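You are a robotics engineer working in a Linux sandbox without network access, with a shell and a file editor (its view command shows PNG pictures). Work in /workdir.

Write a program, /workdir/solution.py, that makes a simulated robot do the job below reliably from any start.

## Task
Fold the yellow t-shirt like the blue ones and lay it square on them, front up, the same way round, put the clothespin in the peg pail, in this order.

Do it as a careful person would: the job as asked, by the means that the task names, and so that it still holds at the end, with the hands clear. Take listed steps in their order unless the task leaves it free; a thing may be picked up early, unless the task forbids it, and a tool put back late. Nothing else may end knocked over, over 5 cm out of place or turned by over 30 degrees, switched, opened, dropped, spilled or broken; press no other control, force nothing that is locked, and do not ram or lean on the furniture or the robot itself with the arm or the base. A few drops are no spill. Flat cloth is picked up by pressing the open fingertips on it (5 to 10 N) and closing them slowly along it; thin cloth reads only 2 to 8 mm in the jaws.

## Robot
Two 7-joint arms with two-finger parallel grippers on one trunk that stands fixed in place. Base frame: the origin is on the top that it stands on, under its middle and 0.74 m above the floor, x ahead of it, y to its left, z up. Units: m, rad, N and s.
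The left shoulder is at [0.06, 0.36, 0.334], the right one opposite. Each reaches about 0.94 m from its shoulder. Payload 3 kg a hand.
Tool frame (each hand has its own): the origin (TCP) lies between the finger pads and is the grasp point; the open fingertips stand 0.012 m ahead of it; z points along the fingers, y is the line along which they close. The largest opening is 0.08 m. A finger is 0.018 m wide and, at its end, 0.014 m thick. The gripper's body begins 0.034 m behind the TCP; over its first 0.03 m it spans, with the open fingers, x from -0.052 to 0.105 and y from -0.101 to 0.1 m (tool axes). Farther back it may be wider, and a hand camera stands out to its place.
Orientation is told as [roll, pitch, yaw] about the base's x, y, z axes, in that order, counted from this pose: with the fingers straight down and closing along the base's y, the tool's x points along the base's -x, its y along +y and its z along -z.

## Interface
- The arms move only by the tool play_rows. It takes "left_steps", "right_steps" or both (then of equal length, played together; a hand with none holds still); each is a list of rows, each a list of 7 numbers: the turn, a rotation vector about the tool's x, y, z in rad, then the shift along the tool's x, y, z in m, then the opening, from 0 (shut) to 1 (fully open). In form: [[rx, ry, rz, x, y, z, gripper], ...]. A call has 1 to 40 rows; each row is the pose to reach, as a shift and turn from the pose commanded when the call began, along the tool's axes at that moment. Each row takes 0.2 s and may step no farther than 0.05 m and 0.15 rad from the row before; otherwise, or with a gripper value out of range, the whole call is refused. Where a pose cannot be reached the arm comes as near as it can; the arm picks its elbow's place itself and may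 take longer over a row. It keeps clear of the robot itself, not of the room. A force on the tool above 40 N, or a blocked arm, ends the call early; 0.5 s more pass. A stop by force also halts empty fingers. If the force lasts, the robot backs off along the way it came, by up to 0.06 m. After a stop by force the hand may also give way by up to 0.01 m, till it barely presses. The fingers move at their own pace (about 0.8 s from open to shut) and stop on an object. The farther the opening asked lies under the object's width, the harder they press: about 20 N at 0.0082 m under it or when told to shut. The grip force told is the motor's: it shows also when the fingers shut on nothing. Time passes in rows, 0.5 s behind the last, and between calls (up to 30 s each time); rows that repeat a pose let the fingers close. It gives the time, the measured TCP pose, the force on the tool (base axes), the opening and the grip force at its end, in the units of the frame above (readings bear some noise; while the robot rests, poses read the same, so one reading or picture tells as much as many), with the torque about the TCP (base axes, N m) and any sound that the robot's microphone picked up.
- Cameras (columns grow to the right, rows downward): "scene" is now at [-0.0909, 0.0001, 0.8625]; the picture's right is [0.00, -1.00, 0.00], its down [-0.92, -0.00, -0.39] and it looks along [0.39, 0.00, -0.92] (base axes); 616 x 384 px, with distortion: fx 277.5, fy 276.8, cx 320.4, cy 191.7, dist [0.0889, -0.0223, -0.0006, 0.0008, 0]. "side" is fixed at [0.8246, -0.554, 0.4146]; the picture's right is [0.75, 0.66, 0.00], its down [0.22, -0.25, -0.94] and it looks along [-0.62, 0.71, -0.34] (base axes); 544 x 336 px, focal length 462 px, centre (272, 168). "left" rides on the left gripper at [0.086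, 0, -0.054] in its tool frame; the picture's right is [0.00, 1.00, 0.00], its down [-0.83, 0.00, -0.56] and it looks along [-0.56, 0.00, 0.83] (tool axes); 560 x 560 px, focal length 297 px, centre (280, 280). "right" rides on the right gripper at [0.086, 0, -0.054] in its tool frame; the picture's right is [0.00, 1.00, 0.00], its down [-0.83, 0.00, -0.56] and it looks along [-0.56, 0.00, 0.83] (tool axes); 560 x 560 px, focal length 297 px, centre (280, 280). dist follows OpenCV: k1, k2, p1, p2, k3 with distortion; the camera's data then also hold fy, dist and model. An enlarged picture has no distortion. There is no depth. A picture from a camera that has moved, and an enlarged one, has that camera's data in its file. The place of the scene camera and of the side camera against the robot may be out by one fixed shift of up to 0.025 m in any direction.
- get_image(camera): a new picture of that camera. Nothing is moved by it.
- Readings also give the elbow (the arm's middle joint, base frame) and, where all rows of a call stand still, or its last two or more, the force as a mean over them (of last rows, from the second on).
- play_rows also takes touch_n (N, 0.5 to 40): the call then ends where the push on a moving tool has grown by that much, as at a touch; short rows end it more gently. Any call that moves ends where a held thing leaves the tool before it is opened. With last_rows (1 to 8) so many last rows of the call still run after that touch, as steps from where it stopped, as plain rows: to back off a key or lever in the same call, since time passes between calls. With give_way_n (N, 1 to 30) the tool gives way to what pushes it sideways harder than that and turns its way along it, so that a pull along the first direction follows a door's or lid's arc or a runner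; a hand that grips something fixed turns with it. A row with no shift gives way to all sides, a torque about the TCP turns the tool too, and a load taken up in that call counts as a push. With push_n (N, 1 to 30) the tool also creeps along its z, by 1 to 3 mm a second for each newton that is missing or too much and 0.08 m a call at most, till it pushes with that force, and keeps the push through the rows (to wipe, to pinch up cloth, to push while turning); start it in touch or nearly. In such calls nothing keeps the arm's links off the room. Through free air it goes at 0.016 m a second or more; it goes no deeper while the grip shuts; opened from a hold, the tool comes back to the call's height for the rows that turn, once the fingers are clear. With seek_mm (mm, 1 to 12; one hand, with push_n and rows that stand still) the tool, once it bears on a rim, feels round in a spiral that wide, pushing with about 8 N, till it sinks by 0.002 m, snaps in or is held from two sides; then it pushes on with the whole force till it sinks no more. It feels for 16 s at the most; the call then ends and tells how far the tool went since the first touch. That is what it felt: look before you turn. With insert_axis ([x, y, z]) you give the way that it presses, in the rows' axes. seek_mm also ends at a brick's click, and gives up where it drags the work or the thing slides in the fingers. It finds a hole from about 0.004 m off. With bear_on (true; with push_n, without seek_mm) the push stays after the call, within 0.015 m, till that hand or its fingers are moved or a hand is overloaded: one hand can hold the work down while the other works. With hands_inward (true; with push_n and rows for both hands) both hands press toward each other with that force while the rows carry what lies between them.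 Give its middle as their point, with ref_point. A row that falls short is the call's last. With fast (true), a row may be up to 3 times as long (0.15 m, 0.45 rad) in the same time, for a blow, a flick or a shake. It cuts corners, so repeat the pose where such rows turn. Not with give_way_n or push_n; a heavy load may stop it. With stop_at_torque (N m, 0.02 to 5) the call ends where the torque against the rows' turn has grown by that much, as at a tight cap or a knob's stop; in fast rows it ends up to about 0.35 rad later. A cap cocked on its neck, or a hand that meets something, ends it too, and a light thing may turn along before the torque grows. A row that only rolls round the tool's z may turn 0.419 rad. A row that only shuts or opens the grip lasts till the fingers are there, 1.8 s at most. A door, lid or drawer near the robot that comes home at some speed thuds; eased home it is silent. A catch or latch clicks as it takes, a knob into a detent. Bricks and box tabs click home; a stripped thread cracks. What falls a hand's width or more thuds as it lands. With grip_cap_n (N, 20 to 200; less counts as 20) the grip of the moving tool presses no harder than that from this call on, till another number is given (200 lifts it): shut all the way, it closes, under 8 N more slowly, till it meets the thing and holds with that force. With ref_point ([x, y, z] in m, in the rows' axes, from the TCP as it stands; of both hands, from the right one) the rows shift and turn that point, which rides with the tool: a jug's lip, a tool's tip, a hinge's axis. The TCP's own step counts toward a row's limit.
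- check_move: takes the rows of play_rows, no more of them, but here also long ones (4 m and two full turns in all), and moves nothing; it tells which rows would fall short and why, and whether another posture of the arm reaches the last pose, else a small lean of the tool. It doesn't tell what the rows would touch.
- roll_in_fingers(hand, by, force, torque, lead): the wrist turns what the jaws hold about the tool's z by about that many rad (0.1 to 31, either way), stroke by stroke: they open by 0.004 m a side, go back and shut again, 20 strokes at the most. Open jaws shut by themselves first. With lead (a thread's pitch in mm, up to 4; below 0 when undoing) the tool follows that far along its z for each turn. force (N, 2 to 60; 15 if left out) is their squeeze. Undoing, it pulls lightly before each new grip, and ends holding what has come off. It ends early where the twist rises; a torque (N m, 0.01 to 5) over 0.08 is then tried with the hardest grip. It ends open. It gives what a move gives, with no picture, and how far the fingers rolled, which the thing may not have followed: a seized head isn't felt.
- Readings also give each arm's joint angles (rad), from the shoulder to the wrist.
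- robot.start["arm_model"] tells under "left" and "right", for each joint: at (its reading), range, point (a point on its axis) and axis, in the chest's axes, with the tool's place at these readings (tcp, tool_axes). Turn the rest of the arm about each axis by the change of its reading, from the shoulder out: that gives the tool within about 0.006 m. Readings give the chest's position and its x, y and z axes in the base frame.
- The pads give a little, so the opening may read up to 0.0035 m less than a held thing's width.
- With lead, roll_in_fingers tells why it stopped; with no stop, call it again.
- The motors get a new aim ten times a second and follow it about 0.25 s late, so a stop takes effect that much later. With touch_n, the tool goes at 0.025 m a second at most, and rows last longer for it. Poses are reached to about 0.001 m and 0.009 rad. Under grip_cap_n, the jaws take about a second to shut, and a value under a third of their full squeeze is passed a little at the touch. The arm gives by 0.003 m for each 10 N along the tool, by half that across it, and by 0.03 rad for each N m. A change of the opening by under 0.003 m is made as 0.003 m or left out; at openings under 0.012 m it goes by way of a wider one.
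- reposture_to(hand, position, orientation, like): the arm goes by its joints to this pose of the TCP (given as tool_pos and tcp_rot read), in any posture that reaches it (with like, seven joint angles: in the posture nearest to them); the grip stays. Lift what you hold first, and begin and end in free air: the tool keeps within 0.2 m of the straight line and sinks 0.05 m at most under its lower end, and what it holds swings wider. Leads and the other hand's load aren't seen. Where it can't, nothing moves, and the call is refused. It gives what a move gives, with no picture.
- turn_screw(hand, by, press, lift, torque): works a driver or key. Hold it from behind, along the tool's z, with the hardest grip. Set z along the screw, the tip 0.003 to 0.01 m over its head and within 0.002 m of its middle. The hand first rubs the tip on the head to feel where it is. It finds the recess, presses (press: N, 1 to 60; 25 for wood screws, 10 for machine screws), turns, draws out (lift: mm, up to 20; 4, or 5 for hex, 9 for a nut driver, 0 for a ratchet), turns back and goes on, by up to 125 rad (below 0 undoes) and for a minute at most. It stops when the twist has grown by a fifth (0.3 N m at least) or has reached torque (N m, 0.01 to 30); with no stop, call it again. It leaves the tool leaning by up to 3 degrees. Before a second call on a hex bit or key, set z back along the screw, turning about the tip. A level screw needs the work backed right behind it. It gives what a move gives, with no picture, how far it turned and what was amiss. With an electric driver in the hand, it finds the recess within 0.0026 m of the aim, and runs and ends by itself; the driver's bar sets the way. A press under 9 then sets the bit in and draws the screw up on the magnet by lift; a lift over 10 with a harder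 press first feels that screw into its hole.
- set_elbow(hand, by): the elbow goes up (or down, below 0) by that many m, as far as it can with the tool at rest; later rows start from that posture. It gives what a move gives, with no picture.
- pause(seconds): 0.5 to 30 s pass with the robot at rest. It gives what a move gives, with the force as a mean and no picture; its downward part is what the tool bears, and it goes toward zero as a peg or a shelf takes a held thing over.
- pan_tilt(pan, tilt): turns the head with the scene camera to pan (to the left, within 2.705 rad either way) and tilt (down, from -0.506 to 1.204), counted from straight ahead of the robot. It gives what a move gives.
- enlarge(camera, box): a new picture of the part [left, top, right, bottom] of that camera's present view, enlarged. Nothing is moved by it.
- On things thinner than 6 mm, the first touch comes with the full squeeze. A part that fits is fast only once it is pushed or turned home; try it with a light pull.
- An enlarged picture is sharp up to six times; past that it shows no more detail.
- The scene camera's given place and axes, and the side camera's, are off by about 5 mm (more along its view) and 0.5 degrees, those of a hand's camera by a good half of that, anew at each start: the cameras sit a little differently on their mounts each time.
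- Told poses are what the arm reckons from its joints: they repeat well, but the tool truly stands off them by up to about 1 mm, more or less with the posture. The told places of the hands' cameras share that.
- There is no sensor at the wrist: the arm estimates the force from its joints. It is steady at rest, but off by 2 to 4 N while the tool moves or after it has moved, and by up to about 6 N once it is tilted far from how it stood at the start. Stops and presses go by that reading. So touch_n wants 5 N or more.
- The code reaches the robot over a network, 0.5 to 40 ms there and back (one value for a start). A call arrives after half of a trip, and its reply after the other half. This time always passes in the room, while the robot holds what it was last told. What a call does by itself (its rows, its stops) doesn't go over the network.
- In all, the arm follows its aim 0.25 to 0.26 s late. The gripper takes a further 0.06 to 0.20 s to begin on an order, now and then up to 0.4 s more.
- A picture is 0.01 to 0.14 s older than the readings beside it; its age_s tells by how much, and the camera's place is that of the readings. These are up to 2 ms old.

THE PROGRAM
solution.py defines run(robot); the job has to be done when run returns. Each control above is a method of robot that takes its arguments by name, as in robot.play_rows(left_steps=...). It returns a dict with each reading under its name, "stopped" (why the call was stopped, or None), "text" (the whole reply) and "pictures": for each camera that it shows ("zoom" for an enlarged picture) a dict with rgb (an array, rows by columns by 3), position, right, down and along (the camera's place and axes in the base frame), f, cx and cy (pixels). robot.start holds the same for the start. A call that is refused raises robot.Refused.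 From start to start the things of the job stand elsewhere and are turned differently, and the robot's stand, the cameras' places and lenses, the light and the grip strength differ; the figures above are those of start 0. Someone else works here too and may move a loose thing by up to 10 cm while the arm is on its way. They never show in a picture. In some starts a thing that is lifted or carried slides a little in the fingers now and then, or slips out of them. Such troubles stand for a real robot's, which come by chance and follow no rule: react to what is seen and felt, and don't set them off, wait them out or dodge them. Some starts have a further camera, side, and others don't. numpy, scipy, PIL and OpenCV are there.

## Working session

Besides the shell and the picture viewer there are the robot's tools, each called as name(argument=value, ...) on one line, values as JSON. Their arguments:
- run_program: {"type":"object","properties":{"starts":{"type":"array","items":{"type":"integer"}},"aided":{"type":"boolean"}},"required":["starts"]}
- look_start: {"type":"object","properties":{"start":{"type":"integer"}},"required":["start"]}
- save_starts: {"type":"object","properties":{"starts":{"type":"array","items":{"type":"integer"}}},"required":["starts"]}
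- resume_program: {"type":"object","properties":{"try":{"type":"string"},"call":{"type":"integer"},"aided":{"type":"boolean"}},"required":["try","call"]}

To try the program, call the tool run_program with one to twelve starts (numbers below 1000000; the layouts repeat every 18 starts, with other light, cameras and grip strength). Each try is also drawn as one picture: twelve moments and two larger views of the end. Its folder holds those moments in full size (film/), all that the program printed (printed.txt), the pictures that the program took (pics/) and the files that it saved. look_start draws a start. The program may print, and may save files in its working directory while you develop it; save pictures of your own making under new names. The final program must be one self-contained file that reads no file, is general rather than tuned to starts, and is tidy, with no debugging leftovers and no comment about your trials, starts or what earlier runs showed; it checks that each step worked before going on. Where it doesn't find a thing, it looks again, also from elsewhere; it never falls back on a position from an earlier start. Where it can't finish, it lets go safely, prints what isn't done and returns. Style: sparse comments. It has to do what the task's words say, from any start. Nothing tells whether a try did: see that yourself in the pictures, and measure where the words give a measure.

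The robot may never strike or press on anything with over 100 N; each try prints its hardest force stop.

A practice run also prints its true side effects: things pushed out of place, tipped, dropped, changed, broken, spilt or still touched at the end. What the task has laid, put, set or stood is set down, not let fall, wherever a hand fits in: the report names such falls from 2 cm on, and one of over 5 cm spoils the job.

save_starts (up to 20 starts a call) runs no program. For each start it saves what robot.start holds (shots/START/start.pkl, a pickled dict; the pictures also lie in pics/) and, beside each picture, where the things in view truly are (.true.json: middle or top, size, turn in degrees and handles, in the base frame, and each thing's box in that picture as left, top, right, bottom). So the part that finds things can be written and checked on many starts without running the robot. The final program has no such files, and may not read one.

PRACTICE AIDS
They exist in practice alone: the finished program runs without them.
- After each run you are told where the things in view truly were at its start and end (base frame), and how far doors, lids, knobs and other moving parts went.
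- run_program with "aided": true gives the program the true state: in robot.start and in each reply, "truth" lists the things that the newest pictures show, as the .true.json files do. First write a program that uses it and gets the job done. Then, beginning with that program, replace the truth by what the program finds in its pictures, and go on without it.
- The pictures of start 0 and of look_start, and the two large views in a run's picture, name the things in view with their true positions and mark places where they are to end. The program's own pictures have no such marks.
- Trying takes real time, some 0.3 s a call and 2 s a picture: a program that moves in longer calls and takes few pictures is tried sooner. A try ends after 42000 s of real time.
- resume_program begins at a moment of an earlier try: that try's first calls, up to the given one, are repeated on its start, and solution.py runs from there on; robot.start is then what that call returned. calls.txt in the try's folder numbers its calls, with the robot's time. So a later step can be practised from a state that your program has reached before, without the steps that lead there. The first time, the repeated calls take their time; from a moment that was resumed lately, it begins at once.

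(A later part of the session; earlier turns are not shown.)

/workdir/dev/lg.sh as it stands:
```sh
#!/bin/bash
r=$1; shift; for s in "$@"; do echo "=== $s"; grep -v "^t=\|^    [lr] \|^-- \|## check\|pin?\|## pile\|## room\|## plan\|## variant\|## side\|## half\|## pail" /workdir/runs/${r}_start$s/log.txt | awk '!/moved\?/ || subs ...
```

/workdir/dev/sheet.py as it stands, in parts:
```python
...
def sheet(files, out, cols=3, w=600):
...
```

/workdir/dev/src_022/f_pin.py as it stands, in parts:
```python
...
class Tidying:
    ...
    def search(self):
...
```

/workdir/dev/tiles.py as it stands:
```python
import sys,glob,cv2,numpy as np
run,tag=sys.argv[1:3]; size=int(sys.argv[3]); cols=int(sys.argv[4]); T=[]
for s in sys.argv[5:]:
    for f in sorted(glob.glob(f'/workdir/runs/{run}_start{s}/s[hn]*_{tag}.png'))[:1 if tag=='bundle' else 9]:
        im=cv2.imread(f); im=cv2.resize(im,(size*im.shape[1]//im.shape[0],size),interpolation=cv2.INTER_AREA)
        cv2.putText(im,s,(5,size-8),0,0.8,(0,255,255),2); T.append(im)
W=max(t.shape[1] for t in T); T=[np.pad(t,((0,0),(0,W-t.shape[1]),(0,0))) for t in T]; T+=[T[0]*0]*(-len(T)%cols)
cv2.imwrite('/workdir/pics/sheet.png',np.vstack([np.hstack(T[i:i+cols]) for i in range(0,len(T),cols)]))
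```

```bash
cd /workdir/dev; ./lg.sh 023 0 9 17 1 5 6 12 14 15 16 | grep -v "plan3\|## home\|## pin \|## grasp\|## release" | cut -c1-200
```

```text
=== 0
    TEXT time: 19.3 | left_tool_pos: [0.5593, -0.0385, 0.0156] | left_tcp_rot: [0.007, 0.007, -3.023] | left_contact_force: [-0.6, -0.9, 1.8] | left_mean force: [-0.14, -
## bundle length=0.208 width=0.175 red=45.200
## peel seen=13.480 cloth=0.000 table=13.480
## peel seen=13.360 cloth=0.000 table=13.360
## lay first=(0, 0, 0) beyond=0.000
## laid length=0.226 width=0.179 off=[0.02, 0.005] turn=8.794 pile=[0.211, 0.185] corner=0.040 square=False
not done: the shirt is on the pile, but not square on it
the shirt is on the pile and the clothespin is in the pail
=== 9
## bundle length=0.217 width=0.182 red=50.400
## peel seen=13.520 cloth=0.000 table=13.520
## peel seen=13.360 cloth=0.000 table=13.360
## lay first=(0, 0, 0) beyond=0.000
## laid length=0.219 width=0.184 off=[0.009, -0.002] turn=-1.228 pile=[0.215, 0.188] corner=0.013 square=True
the shirt is on the pile and the clothespin is in the pail
=== 17
## bundle length=0.211 width=0.176 red=43.520
## peel seen=13.800 cloth=0.000 table=13.800
## peel seen=13.560 cloth=0.000 table=13.560
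## lay first=(0, 0, 0) beyond=0.000
## laid length=0.213 width=0.176 off=[0.001, -0.001] turn=2.743 pile=[0.21, 0.185] corner=0.010 square=True
    TEXT time: 167.7 | left_tool_pos: [0.1836, 0.8202, 0.3798] | left_tcp_rot: [-0.004, -0.005, -1.833] | left_contact_force: [2.6, 0.2, -1.4] | left_wrist_torque: [-0.06
put away: a move was stopped: stopped in row 4 (right hand): the held thing left the tool; the commanded pose is now the measured one
    TEXT time: 220.6 | left_tool_pos: [0.4813, 0.5905, 0.38] | left_tcp_rot: [0.004, -0.001, -2.641] | left_contact_force: [0.0, 0.4, -1.3] | left_wrist_torque: [-0.07, -
put away: a hand didn't get where it should
    TEXT time: 223.4 | left_tool_pos: [0.4812, 0.5905, 0.38] | left_tcp_rot: [0.004, -0.001, -2.641] | left_contact_force: [0.0, 0.3, -1.3] | left_wrist_torque: [-0.06, -
    TEXT time: 254.5 | left_tool_pos: [0.2745, 0.1103, 0.0163] | left_tcp_rot: [-0.004, 0.293, 2.318] | left_contact_force: [0.7, 0.1, -0.7] | left_wrist_torque: [-0.06, 
put away: the fingers missed the clothespin
the shirt is on the pile and the clothespin is in the pail
=== 1
    TEXT time: 88.3 | left_tool_pos: [0.3572, 0.0615, 0.0886] | left_tcp_rot: [-0.021, -0.279, -2.059] | left_contact_force: [-0.7, 1.3, -2.1] | left_wrist_torque: [-0.15
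## bundle length=0.212 width=0.184 red=46.160
## peel seen=13.760 cloth=0.000 table=13.760
## peel seen=13.560 cloth=0.000 table=13.560
## lay first=(0, 0, 0) beyond=0.000
## laid length=0.209 width=0.184 off=[-0.001, 0.001] turn=2.069 pile=[0.211, 0.185] corner=0.006 square=True
the shirt is on the pile and the clothespin is in the pail
=== 5
## bundle length=0.203 width=0.176 red=47.840
## peel seen=13.920 cloth=0.000 table=13.920
## peel seen=13.360 cloth=0.000 table=13.360
## lay first=(0, 0, 0) beyond=0.000
## laid length=0.210 width=0.181 off=[0.002, 0.001] turn=1.118 pile=[0.212, 0.187] corner=0.006 square=True
put away: neither hand reaches the clothespin
put away: neither hand reaches the clothespin
put away: neither hand reaches the clothespin
put away: neither hand reaches the clothespin
put away: neither hand reaches the clothespin
not done: putting the clothespin in the pail
=== 6
## bundle length=0.215 width=0.180 red=45.880
## peel seen=13.120 cloth=0.000 table=13.120
## peel seen=13.320 cloth=0.000 table=13.320
## lay first=(0, 0, 0) beyond=0.000
## laid length=0.212 width=0.182 off=[0.007, -0.001] turn=1.803 pile=[0.212, 0.186] corner=0.010 square=True
the shirt is on the pile and the clothespin is in the pail
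=== 12
## bundle length=0.210 width=0.181 red=49.040
## peel seen=13.280 cloth=0.000 table=13.280
## peel seen=13.520 cloth=0.000 table=13.520
## lay first=(0, 0, 0) beyond=0.000
## laid length=0.203 width=0.184 off=[0.005, 0.001] turn=2.872 pile=[0.211, 0.186] corner=0.013 square=True
put away: the fingers missed the clothespin
the shirt is on the pile and the clothespin is in the pail
=== 14
    TEXT time: 18.2 | left_tool_pos: [0.5733, -0.0543, 0.0154] | left_tcp_rot: [0.0, 0.002, -3.103] | left_contact_force: [-1.4, 0.7, 2.6] | left_mean force: [-0.43, 0.44
righ
    TEXT time: 52.6 | left_tool_pos: [0.3417, 0.0326, 0.2016] | left_tcp_rot: [-0.003, -0.004, -0.319] | left_contact_force: [-1.2, 0.5, 1.1] | left_wrist_torque: [-0.08,
fold side: a hand didn't get where it should
righ
    TEXT time: 80.5 | left_tool_pos: [0.3213, -0.0057, 0.1902] | left_tcp_rot: [-0.01, -0.038, -0.452] | left_contact_force: [-20.5, 17.5, 0.7] | left_wrist_torque: [-1.1
    TEXT time: 82.2 | left_tool_pos: [0.3163, -0.0113, 0.1825] | left_tcp_rot: [-0.014, -0.047, -0.47] | left_contact_force: [-3.5, 2.2, 0.5] | left_wrist_torque: [-0.26,
fold side: a move was stopped: stopped in row 2 (left hand): the arm was blocked (hand on the other arm); the commanded pose is now the measured one
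righ
    TEXT time: 110.8 | left_tool_pos: [0.3219, -0.0057, 0.188] | left_tcp_rot: [-0.002, -0.037, -0.45] | left_contact_force: [-21.8, 12.5, -0.2] | left_wrist_torque: [-0.
    TEXT time: 112.4 | left_tool_pos: [0.3158, -0.0111, 0.1796] | left_tcp_rot: [-0.003, -0.051, -0.471] | left_contact_force: [-1.3, 1.4, 0.6] | left_wrist_torque: [-0.1
fold side: a move was stopped: stopped in row 2 (left hand): the arm was blocked (hand on the other arm); the commanded pose is now the measured one
righ
    TEXT time: 141.2 | left_tool_pos: [0.3212, -0.0066, 0.1901] | left_tcp_rot: [-0.007, -0.04, -0.452] | left_contact_force: [-22.4, 15.7, 0.7] | left_wrist_torque: [-1.
    TEXT time: 142.9 | left_tool_pos: [0.3167, -0.0105, 0.183] | left_tcp_rot: [-0.011, -0.052, -0.466] | left_contact_force: [-0.7, 0.0, 0.7] | left_wrist_torque: [0.01,
fold side: a move was stopped: stopped in row 2 (left hand): the arm was blocked (hand on the other arm); the commanded pose is now the measured one
not done: folding the shirt, laying it on the pile, putting the clothespin in the pail
=== 15
## bundle length=0.202 width=0.176 red=45.960
## peel seen=13.600 cloth=0.000 table=13.600
## peel seen=13.680 cloth=0.000 table=13.680
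## lay first=(0, 0, 0) beyond=0.000
## laid length=0.208 width=0.178 off=[0.004, -0.005] turn=-2.963 pile=[0.207, 0.183] corner=0.013 square=True
    TEXT time: 168.9 | left_tool_pos: [0.3315, 0.5071, 0.0215] | left_tcp_rot: [0.014, 0.0, -0.04] | left_contact_force: [0.0, -0.1, 0.6] | left_wrist_torque: [0.12, -0.0
put away: a move was stopped: stopped in row 4 (left hand): the force on the tool changed by as much as was asked; the commanded pose now lies on the row's line, as far a
    TEXT time: 194.6 | left_tool_pos: [0.3691, 0.5703, 0.0704] | left_tcp_rot: [0.016, 0.604, -2.663] | left_contact_force: [-0.8, -0.3, 0.9] | left_wrist_torque: [-0.03,
put away: a move was stopped: stopped in row 15 (left hand): the arm was blocked; the commanded pose is now the measured one
    TEXT time: 222.0 | left_tool_pos: [0.3686, 0.5712, 0.0695] | left_tcp_rot: [0.01, 0.604, -2.662] | left_contact_force: [-0.2, 1.7, 0.0] | left_wrist_torque: [0.0, -0.
put away: a move was stopped: stopped in row 15 (left hand): the arm was blocked; the commanded pose is now the measured one
    TEXT time: 248.2 | left_tool_pos: [0.3675, 0.5722, 0.071] | left_tcp_rot: [0.004, 0.6, -2.67] | left_contact_force: [0.5, 0.5, 1.2] | left_wrist_torque: [0.07, 0.14, 
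put away: a move was stopped: stopped in row 15 (left hand): the force on the tool passed its limit at 40 N (the readings are from after the stop); the commanded pose is 
    TEXT time: 275.0 | left_tool_pos: [0.3703, 0.5711, 0.0696] | left_tcp_rot: [0.005, 0.611, -2.672] | left_contact_force: [0.0, 0.1, 0.5] | left_wrist_torque: [0.08, 0.
put away: a move was stopped: stopped in row 16 (left hand): the force on the tool passed its limit at 40 N (the readings are from after the stop); the commanded pose is 
not done: putting the clothespin in the pail
=== 16
## bundle length=0.209 width=0.172 red=43.920
## peel seen=13.880 cloth=0.000 table=13.880
## peel seen=13.600 cloth=0.000 table=13.600
## lay first=(0, 0, 0) beyond=0.000
## laid length=0.206 width=0.175 off=[0.0, -0.011] turn=-2.631 pile=[0.211, 0.186] corner=0.021 square=True
the shirt is on the pile and the clothespin is in the pail
```

```bash
cd /workdir/runs/023_start0; ls *.png; python - <<'EOF'
import cv2,glob,numpy as np
fs=[f for f in sorted(glob.glob('s[hn]*_*.png'),key=lambda f:f.split('_')[1]) if 8<=int(f.split('_')[1])<=13]
print(fs)
T=[cv2.imread(f) for f in fs]; T=[cv2.resize(t,(1216,t.shape[0]*1216//t.shape[1])) if t.shape[0]<400 else np.pad(cv2.resize(t,(672,336)),((0,0),(0,544),(0,0))) for t in T]
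cv2.imwrite('/workdir/pics/sheet.png',np.vstack(T))
EOF
sed -n '/show 8 bundle/,/show 13/p' log.txt | grep -v "## check\|plan3" | cut -c1-200
```

```text
film.png
show_01_shirt.png
show_03_turned.png
show_05_strip.png
show_08_bundle.png
show_13_laid.png
snap_02_pinched.png
snap_04_pinched.png
snap_06_pinched.png
snap_07_half_over.png
snap_09_pinched.png
snap_10_peel.png
snap_11_above_pile.png
snap_12_on_pile.png
snap_14_pin_grasped.png
snap_15_over_pail.png
['show_08_bundle.png', 'snap_09_pinched.png', 'snap_10_peel.png', 'snap_11_above_pile.png', 'snap_12_on_pile.png', 'show_13_laid.png']
-- show 8 bundle frame [0.364, -0.03] 331.0
## bundle length=0.208 width=0.175 red=45.200
t=109.0 wall=2698 rows=6 stop=None
    l [0.38, 0.113, 0.188, 0.12, -0.283, -2.08]  err 0.001/0.00 F [1.0, -2.0, 2.0] op 0.0504 q [0.68, -0.21, -0.05, 2.77, 0.56, 0.49, -1.92] e [0.07, 0.35, 0.66]
    r [0.313, -0.009, 0.188, -0.116, -0.274, 1.058]  err 0.001/0.01 F [2.0, -2.0, 0.0] op 0.0501 q [0.48, -0.18, 0.5, 2.79, -0.04, 0.22, -0.02] e [0.06, -0.32, 0.66]
t=110.7 wall=2703 rows=4 stop=None
    l [0.34, 0.088, 0.078, 0.121, -0.283, -2.072]  err 0.001/0.01 F [0.0, -1.0, 0.0] op 0.0504 q [0.82, 0.15, 0.04, 2.71, 1.27, 0.22, -2.43] e [0.15, 0.26, 0.63]
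    r [0.272, -0.033, 0.077, -0.119, -0.288, 1.061]  err 0.001/0.01 F [2.0, 0.0, -0.0] op 0.0501 q [0.19, 0.24, 0.59, 2.66, -1.77, 0.16, 1.45] e [0.19, -0.29, 0.62]
## moved? stray=0.000
t=112.0 wall=2731 rows=3 stop=None
    l [0.328, 0.071, 0.028, 0.115, -0.276, -2.08]  err 0.001/0.00 F [-1.0, -2.0, 2.0] op 0.0504 q [0.81, 0.36, 0.12, 2.58, 1.61, 0.16, -2.74] e [0.18, 0.22, 0.6]
    r [0.261, -0.053, 0.028, -0.122, -0.277, 1.073]  err 0.001/0.01 F [1.0, 0.0, 2.0] op 0.0501 q [0.16, 0.42, 0.6, 2.62, -2.1, 0.29, 1.72] e [0.24, -0.28, 0.6]
t=120.5 wall=3120 rows=0 stop=None
    l [0.328, 0.067, 0.019, 0.124, -0.274, -2.079]  F [2.0, -1.0, 8.0] op 0.0074 q [0.82, 0.39, 0.13, 2.54, 1.7, 0.15, -2.82] e [0.19, 0.21, 0.59]
    r [0.264, -0.051, 0.018, -0.122, -0.283, 1.073]  F [2.0, 0.0, 8.0] op 0.0087 q [0.16, 0.47, 0.6, 2.6, -2.14, 0.31, 1.74] e [0.25, -0.28, 0.59]
-- snap 9 pinched
t=122.0 wall=3191 rows=4 stop=None
    l [0.394, 0.034, 0.108, 0.394, -0.281, -2.077]  err 0.002/0.01 F [-0.0, -1.0, 0.0] op 0.0055 q [0.84, 0.23, 0.07, 2.46, 1.93, 0.07, -3.03] e [0.16, 0.24, 0.62]
    r [0.326, -0.088, 0.109, -0.398, -0.272, 1.061]  err 0.001/0.01 F [1.0, 2.0, -2.0] op 0.0071 q [0.17, 0.02, 0.56, 2.76, -1.65, 0.3, 1.31] e [0.13, -0.3, 0.65]
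## peel seen=13.480 cloth=0.000 table=13.480
## peel seen=13.360 cloth=0.000 table=13.360
-- snap 10 peel
t=124.0 wall=3279 rows=6 stop=None
    l [0.464, -0.005, 0.289, 0.277, -0.276, -2.072]  err 0.001/0.01 F [1.0, -2.0, -1.0] op 0.0055 q [0.76, -0.08, -0.04, 2.39, 0.39, 0.53, -1.63] e [0.1, 0.32, 0.66]
    r [0.396, -0.128, 0.29, -0.278, -0.283, 1.065]  err 0.001/0.00 F [2.0, 0.0, -0.0] op 0.0071 q [0.68, -0.52, -0.07, 2.83, -0.36, 0.49, -0.13] e [-0.0, -0.42, 0.65]
t=127.0 wall=3387 rows=10 stop=None
    l [0.608, 0.309, 0.272, 0.0, -0.285, -1.613]  err 0.002/0.01 F [0.0, -3.0, 1.0] op 0.0039 q [0.39, 0.09, -0.38, 2.14, 0.39, 0.97, -1.83] e [0.17, 0.35, 0.64]
    r [0.602, 0.169, 0.273, -0.007, -0.276, 1.534]  err 0.001/0.01 F [1.0, -1.0, -1.0] op 0.0069 q [0.81, 0.61, -0.1, 1.4, 0.3, 0.96, -0.95] e [0.24, -0.19, 0.55]
-- snap 11 above pile
## moved? stray=0.000
## lay first=(0, 0, 0) beyond=0.000
t=131.3 wall=3566 rows=15 stop=None
    l [0.432, 0.314, 0.07, -0.004, -0.278, -1.604]  err 0.001/0.00 F [1.0, -2.0, 1.0] op 0.0039 q [0.45, 0.16, -0.3, 2.71, 0.95, 0.4, -2.35] e [0.19, 0.33, 0.63]
    r [0.426, 0.176, 0.071, 0.002, -0.284, 1.539]  err 0.002/0.00 F [2.0, 1.0, 1.0] op 0.0069 q [0.95, 0.62, 0.03, 1.97, 0.43, 0.33, -0.96] e [0.2, -0.15, 0.54]
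-- snap 12 on pile
t=133.7 wall=3619 rows=7 stop=None
    l [0.434, 0.313, 0.161, 0.004, -0.277, -1.606]  err 0.001/0.01 F [-0.0, -2.0, 0.0] op 0.0449 q [0.35, -0.18, -0.3, 2.79, 0.44, 0.56, -1.92] e [0.09, 0.37, 0.66]
    r [0.429, 0.174, 0.161, 0.003, -0.284, 1.539]  err 0.001/0.00 F [-0.0, -0.0, -1.0] op 0.0449 q [1.0, 0.44, -0.04, 2.0, 0.38, 0.49, -0.89] e [0.18, -0.19, 0.58]
t=135.6 wall=3626 rows=6 stop=None
    l [0.507, 0.403, 0.348, -0.004, -0.008, -1.648]  err 0.002/0.01 F [-1.0, -2.0, 2.0] op 0.0359 q [0.16, -0.31, -0.24, 2.36, -0.07, 1.1, -1.69] e [0.04, 0.38, 0.66]
    r [0.482, 0.083, 0.35, 0.0, 0.002, 1.487]  err 0.001/0.00 F [0.0, 2.0, -1.0] op 0.0359 q [0.98, 0.18, -0.18, 1.79, 0.04, 1.18, -0.7] e [0.15, -0.25, 0.63]
-- show 13 laid frame [0.495, 0.243] 355.4
```

View /workdir/pics/sheet.png

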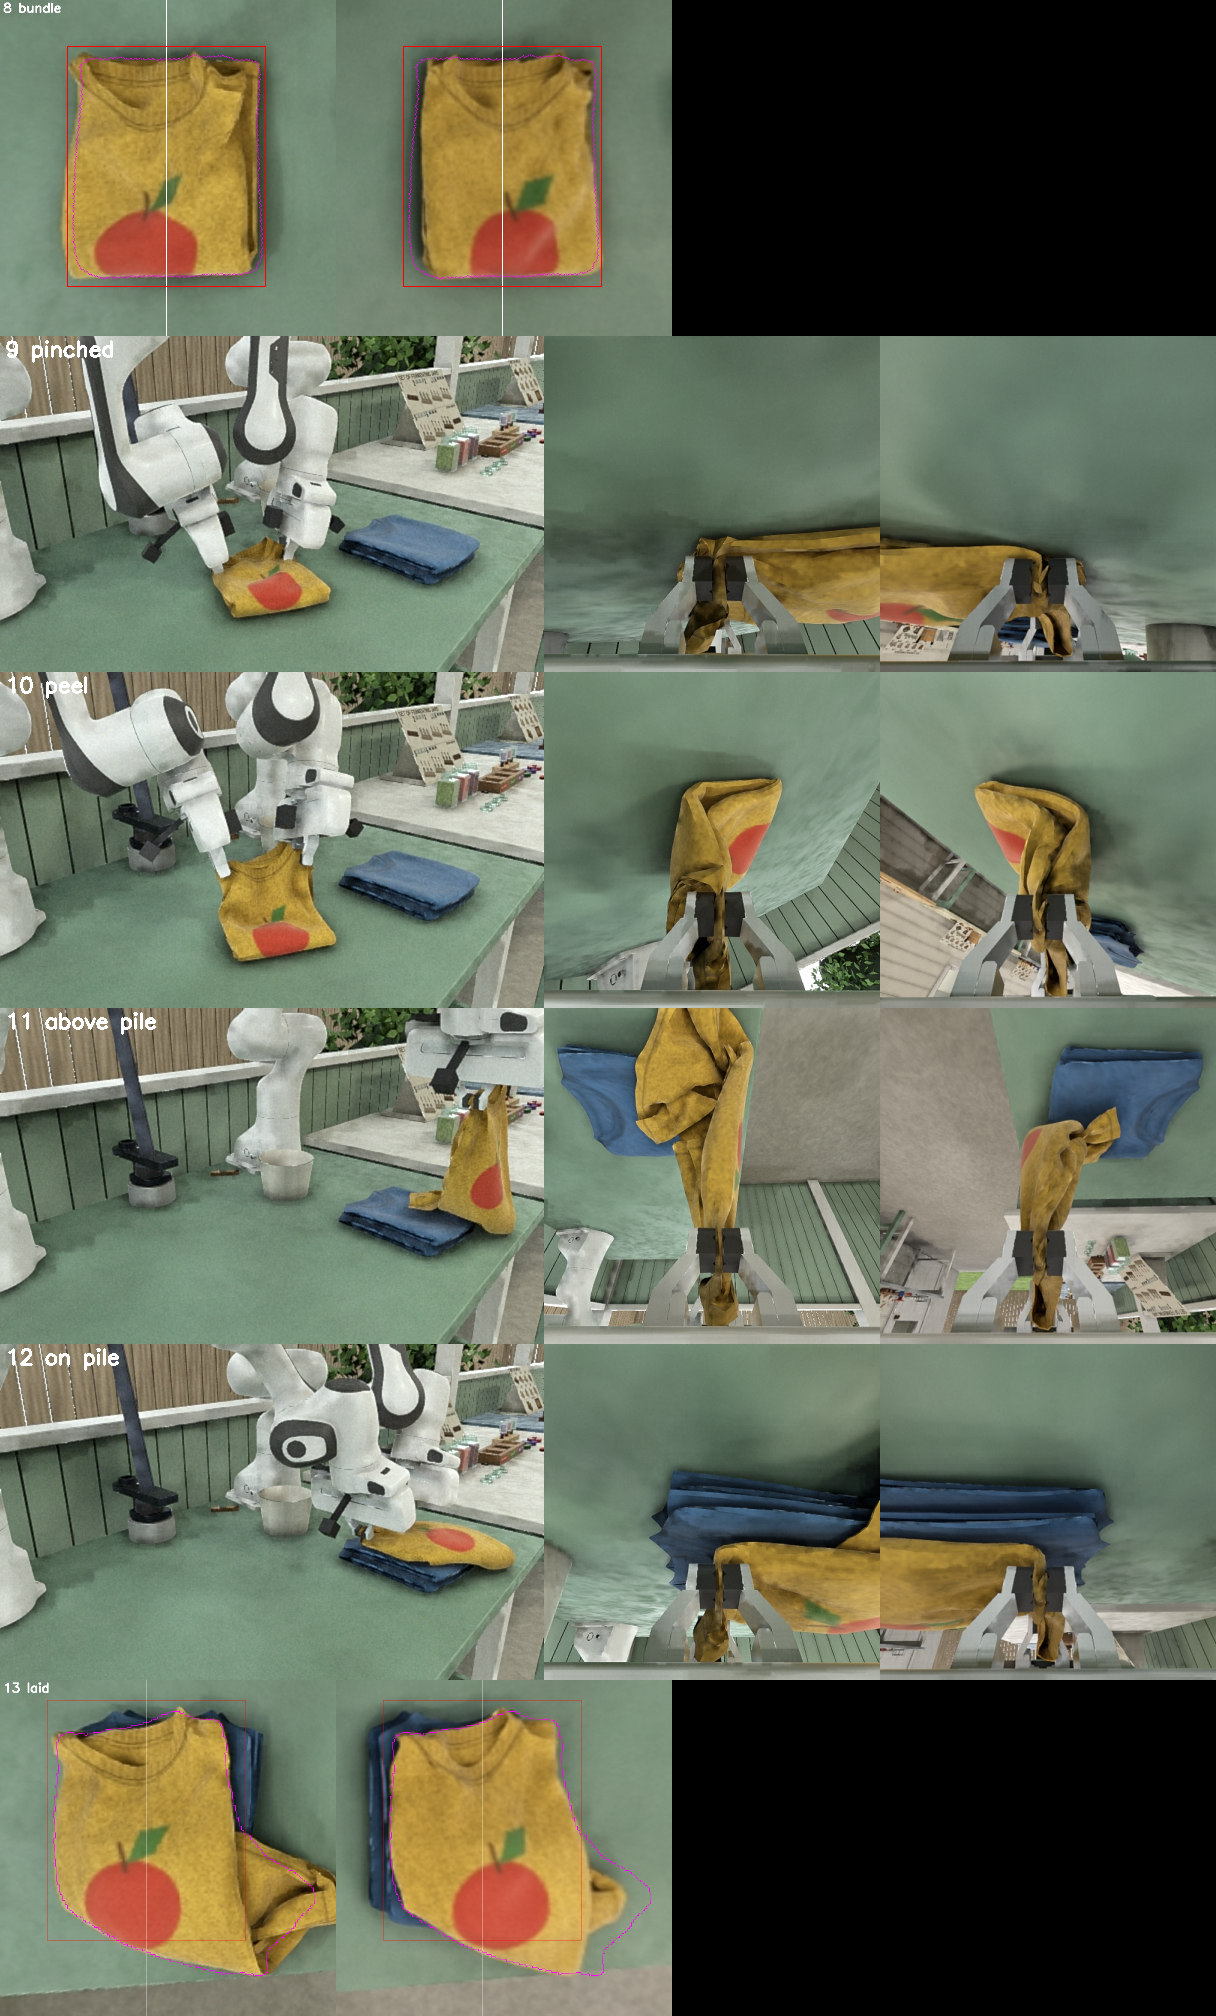

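```bash
cd /workdir/dev; cat > grips.py <<'EOF'
import sys,glob,re
for run in sys.argv[1:]:
  for d in sorted(glob.glob(f'/workdir/runs/{run}_start*')):
    try: L=open(d+'/log.txt').read().split('\n')
    except: continue
    idx=[i for i,l in enumerate(L) if re.match(r'-- snap \d+ peel',l)]
    for i in idx:
        j=max(k for k in range(i) if 'pinched' in L[k]); e=next((k for k in range(i,len(L)) if 'on pile' in L[k] or 'failed' in L[k]),len(L))
        seg=L[j-3:e]
        print(d.split('/')[-1].ljust(12),*[h+' '+' '.join('%4.1f'%(1000*float(re.search(r'op ([\d.]+)',l).group(1))) for l in seg if l.startswith('    '+h+' '))+'   ' for h in 'lr'], 'z', [float(l.split(',')[2]) for l in seg if l.startswith('    l ') or l.startswith('    r ')][:2])
EOF
python grips.py 019 020 021 023; python tiles.py 023 bundle 300 3 0 9 17 1 5 6 12 15 16
```

```text
019_start7   l  6.5  5.5  5.5  5.0  5.3    r  5.8  2.9  2.9  2.9  2.9    z [0.019, 0.019]
020_start10  l  5.3  5.0  5.0  4.8  4.9    r  7.0  5.3  5.3  5.3  5.3    z [0.018, 0.019]
020_start4   l  5.9  5.0  5.0  5.0  5.0    r  7.3  6.7  6.7  6.4  6.4    z [0.021, 0.019]
021_start0   l  5.7  5.3  5.1    r  8.7  8.0  8.0    z [0.018, 0.019]
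021_start0   l  8.0  7.6  7.6  6.2  6.2    r  7.8  6.9  6.9  6.7  6.7    z [0.017, 0.016]
021_start10  l  7.4  6.7  6.7  6.2  6.4    r  6.6  6.2  6.2  6.1  6.2    z [0.02, 0.019]
021_start11  l  7.4  6.8  6.8  6.6  6.6    r  7.0  6.6  6.6  6.4  6.4    z [0.017, 0.02]
021_start13  l  7.6  7.3  7.3  6.9  6.9    r  6.6  5.0  5.0  5.0  5.0    z [0.02, 0.019]
021_start17  l  6.2  5.0  5.0    r  4.1  4.0  4.0    z [0.018, 0.019]
021_start2   l  6.4  6.1  6.1  6.1  6.1    r  7.0  6.6  6.6  6.4  6.4    z [0.019, 0.019]
021_start3   l  7.8  7.6  7.6  7.3  7.1    r  8.0  7.4  7.3  7.0  7.0    z [0.018, 0.019]
021_start7   l  8.4  7.0  7.0  7.0  7.0    r  9.4  9.1  9.1  8.6  8.6    z [0.018, 0.019]
021_start8   l  7.0  6.0  6.0  6.0  6.4    r  8.4  7.8  7.8  7.6  8.0    z [0.022, 0.019]
021_start9   l  6.6  5.9  5.6    r  7.0  5.9  5.9    z [0.02, 0.02]
023_start0   l  7.4  5.5  5.5  3.9  3.9    r  8.7  7.1  7.1  6.9  6.9    z [0.019, 0.018]
023_start1   l  7.8  7.0  7.0  6.8  7.0    r  6.8  4.6  4.6  4.4  4.6    z [0.02, 0.019]
023_start12  l  8.3  7.6  7.6  7.1  7.1    r  6.9  5.1  5.1  5.1  5.1    z [0.02, 0.02]
023_start15  l  8.6  7.8  7.8  7.6  7.6    r  8.8  7.5  7.5  6.8  6.9    z [0.02, 0.019]
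023_start16  l  6.8  4.9  4.9  4.9  4.9    r  6.5  5.3  5.3  4.9  4.9    z [0.02, 0.018]
023_start17  l  7.7  7.4  7.4  7.4  7.4    r  8.3  7.2  7.2  7.0  7.0    z [0.018, 0.018]
023_start5   l  6.4  6.0  6.0  5.7  5.7    r  6.7  6.2  6.2  6.2  6.2    z [0.018, 0.019]
023_start6   l  4.1  4.1  4.1  4.1  4.1    r  8.3  6.7  6.7  6.5  6.7    z [0.019, 0.02]
023_start9   l  6.3  5.9  5.9  5.6  5.9    r  6.6  4.9  4.9  4.9  4.2    z [0.02, 0.018]
```

View /workdir/pics/sheet.png

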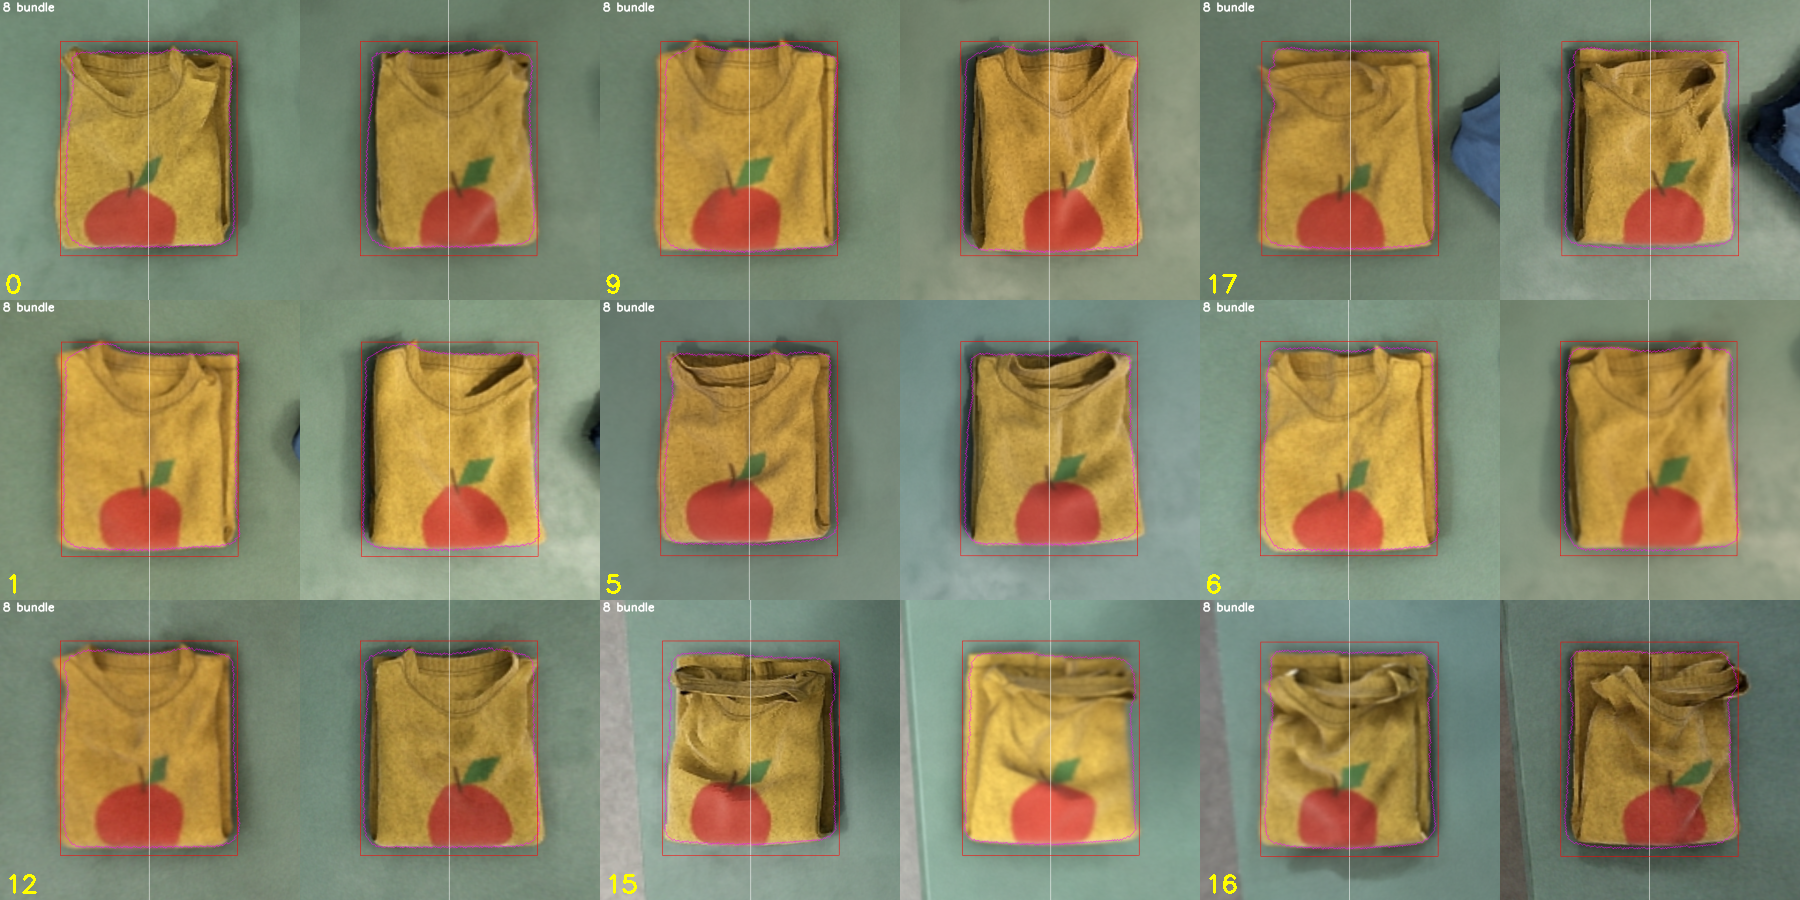

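```bash
cd /workdir/dev; python tiles.py 023 laid 380 2 9 17 1 5 6 12 15 16
```

```text
(no output)
```

View /workdir/pics/sheet.png

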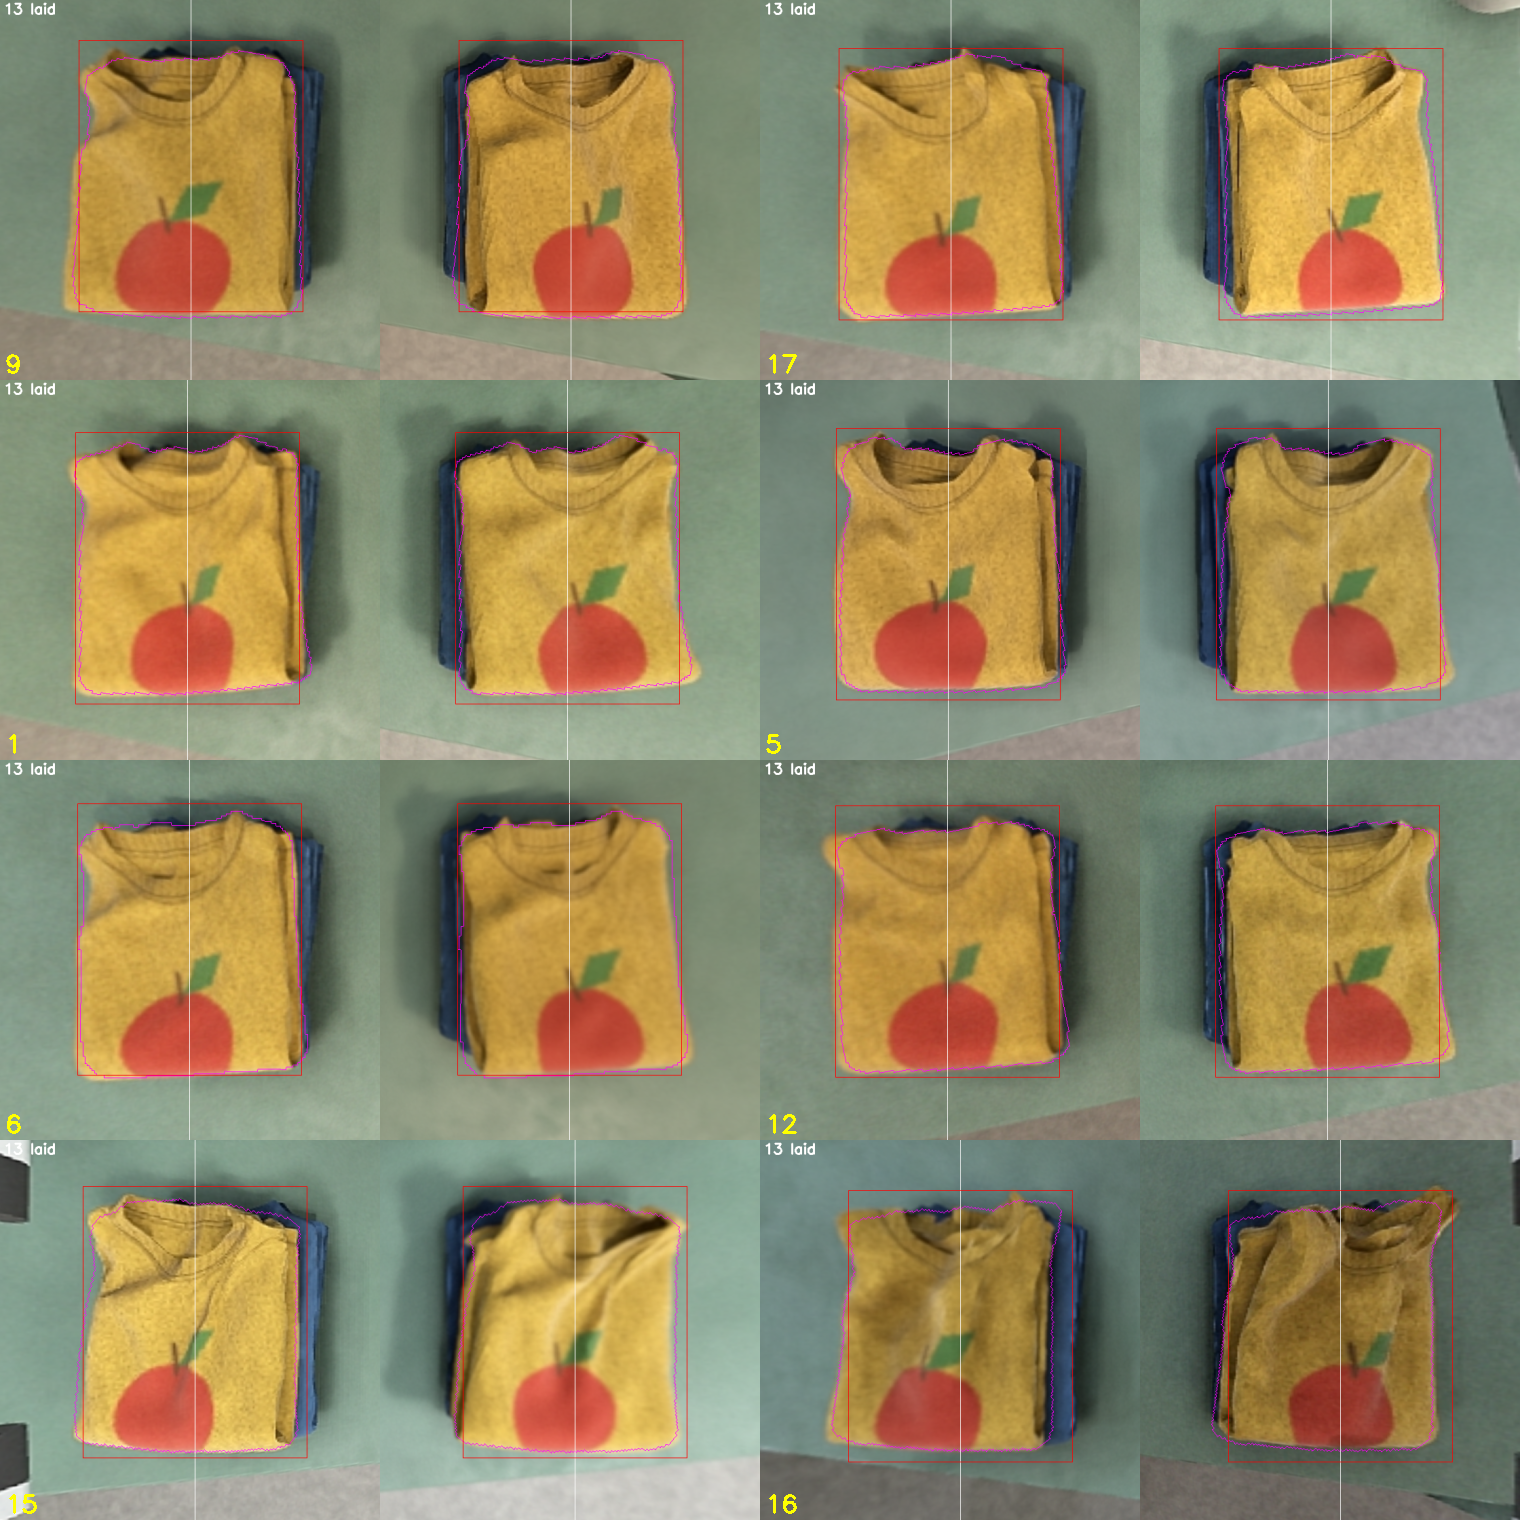

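```bash
cd /workdir/dev; python tiles.py 021 bundle 280 3 3 9 2 11 17 0 8 7 10 13; cp ../pics/sheet.png ../pics/a.png; python tiles.py 023 half_over 200 2 1 6 17 5 15 16; python -c "
import cv2,numpy as np
a,b=cv2.imread('../pics/a.png'),cv2.imread('../pics/sheet.png'); W=max(a.shape[1],b.shape[1])
cv2.imwrite('../pics/sheet.png',np.vstack([np.pad(t,((0,0),(0,W-t.shape[1]),(0,0))) for t in (a,b)]))"; for s in 1 6 17 5 15 16; do echo == $s; sed -n '/## half/,/half over/p' ../runs/023_start$s/log.txt | grep -v "## check" | tail -9 | grep "^    [lr] " | cut -c1-110; grep "## half" ../runs/023_start$s/log.txt | tail -1; done
```

```text
== 1
    l [0.357, 0.062, 0.089, -0.021, -0.279, -2.059]  err 0.068/0.02 F [-1.0, 1.0, -2.0] op 0.0042 q [-0.38, 0.
    r [0.291, -0.062, 0.089, 0.014, -0.279, 1.08]  err 0.069/0.01 F [0.0, -1.0, -0.0] op 0.0022 q [1.34, 0.15,
    l [0.326, 0.078, 0.031, 0.005, -0.283, -2.06]  err 0.001/0.00 F [-0.0, 1.0, 0.0] op 0.0042 q [-0.11, 0.46,
    r [0.26, -0.046, 0.03, 0.0, -0.278, 1.084]  err 0.001/0.00 F [0.0, -0.0, 3.0] op 0.0022 q [1.54, 0.4, -0.3
## half upper=-0.004 lower=-0.000 start=[0.19, 0.183] goal=[-0.163, -0.164] area=0.075
== 6
    r [0.57, -0.215, 0.022, 0.098, -0.279, 1.06]  err 0.001/0.00 F [-0.0, -0.0, 2.0] op 0.0324 q [0.76, 0.61, 
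    l [0.636, -0.095, 0.017, -0.101, -0.277, -2.078]  F [-0.0, 2.0, 7.0] op 0.005 q [0.21, 1.18, 0.6, 1.21, -0
    r [0.57, -0.213, 0.018, 0.098, -0.279, 1.058]  F [-1.0, 2.0, 8.0] op 0.0052 q [0.75, 0.62, -0.44, 2.19, 1.
    l [0.33, 0.077, 0.026, 0.0, -0.284, -2.075]  err 0.004/0.00 F [1.0, 0.0, 2.0] op 0.0049 q [-0.09, 0.48, 0.
    r [0.26, -0.044, 0.028, 0.007, -0.279, 1.068]  err 0.002/0.01 F [-1.0, 1.0, 3.0] op 0.0022 q [1.56, 0.41, 
## half upper=-0.001 lower=-0.000 start=[0.188, 0.188] goal=[-0.163, -0.167] area=0.076
== 17
    r [0.558, -0.194, 0.022, 0.101, -0.281, 0.971]  err 0.001/0.00 F [1.0, -1.0, 2.0] op 0.0318 q [0.63, 0.56,
    l [0.63, -0.076, 0.016, -0.091, -0.276, -2.168]  F [2.0, 1.0, 6.0] op 0.005 q [0.17, 1.14, 0.61, 1.3, -0.3
    r [0.558, -0.191, 0.018, 0.101, -0.284, 0.97]  F [-2.0, 1.0, 7.0] op 0.0026 q [0.62, 0.57, -0.25, 2.23, 1.
    l [0.344, 0.122, 0.028, -0.014, -0.283, -2.171]  err 0.002/0.01 F [1.0, 0.0, 2.0] op 0.0043 q [-0.27, 0.45
    r [0.264, 0.009, 0.028, -0.004, -0.277, 0.969]  err 0.002/0.00 F [0.0, 0.0, 4.0] op 0.0026 q [0.62, 0.55, 
## half upper=-0.001 lower=-0.000 start=[0.188, 0.195] goal=[-0.158, -0.161] area=0.072
== 5
    r [0.557, -0.237, 0.022, 0.106, -0.279, 0.964]  err 0.001/0.01 F [-0.0, 1.0, 2.0] op 0.0322 q [0.92, 0.65,
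    l [0.632, -0.121, 0.018, -0.094, -0.279, -2.18]  F [-2.0, -0.0, 8.0] op 0.0055 q [0.2, 1.31, 0.76, 1.07, -
    r [0.558, -0.235, 0.018, 0.105, -0.281, 0.962]  F [0.0, 1.0, 5.0] op 0.0055 q [0.91, 0.66, -0.63, 2.24, 1.
    l [0.345, 0.079, 0.026, 0.0, -0.287, -2.185]  err 0.004/0.01 F [-2.0, -2.0, 3.0] op 0.0041 q [-0.29, 0.58,
    r [0.268, -0.039, 0.028, 0.0, -0.279, 0.969]  err 0.002/0.00 F [0.0, -0.0, 6.0] op 0.0028 q [1.76, 0.46, -
## half upper=-0.000 lower=-0.001 start=[0.185, 0.191] goal=[-0.163, -0.159] area=0.073
== 15
    r [0.62, 0.092, 0.022, 0.098, -0.274, 2.267]  err 0.001/0.01 F [2.0, -1.0, 0.0] op 0.0322 q [0.34, 1.08, 0
    l [0.527, 0.194, 0.017, -0.096, -0.281, -0.878]  F [1.0, 2.0, 8.0] op 0.0039 q [0.2, 0.52, 0.21, 2.36, 1.0
    r [0.62, 0.093, 0.016, 0.098, -0.274, 2.266]  F [0.0, 0.0, 6.0] op 0.0039 q [0.34, 1.1, 0.4, 1.25, -0.12, 
    l [0.268, -0.022, 0.028, 0.0, -0.276, -0.878]  err 0.002/0.00 F [0.0, 1.0, 2.0] op 0.0039 q [1.12, 0.44, 0
    r [0.356, -0.13, 0.027, 0.007, -0.281, 2.27]  err 0.004/0.01 F [-0.0, 1.0, 2.0] op 0.0024 q [-0.1, 0.39, 0
## half upper=0.002 lower=-0.000 start=[0.182, 0.188] goal=[-0.155, -0.155] area=0.073
== 16
    r [0.631, 0.091, 0.022, 0.101, -0.276, 2.271]  err 0.000/0.00 F [-1.0, 0.0, 2.0] op 0.0319 q [0.33, 1.12, 
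    l [0.548, 0.2, 0.018, -0.098, -0.281, -0.869]  F [-2.0, 1.0, 8.0] op 0.0027 q [-0.09, 0.57, 0.4, 2.38, 0.5
    r [0.63, 0.092, 0.017, 0.091, -0.279, 2.269]  F [1.0, -1.0, 6.0] op 0.0019 q [0.33, 1.13, 0.43, 1.2, -0.15
    l [0.274, -0.025, 0.029, -0.007, -0.281, -0.873]  err 0.002/0.01 F [-0.0, 1.0, 0.0] op 0.0027 q [1.2, 0.44
    r [0.364, -0.134, 0.028, 0.009, -0.281, 2.271]  err 0.002/0.01 F [0.0, -0.0, -0.0] op 0.0019 q [-0.14, 0.4
## half upper=-0.001 lower=-0.001 start=[0.193, 0.185] goal=[-0.162, -0.162] area=0.074
```

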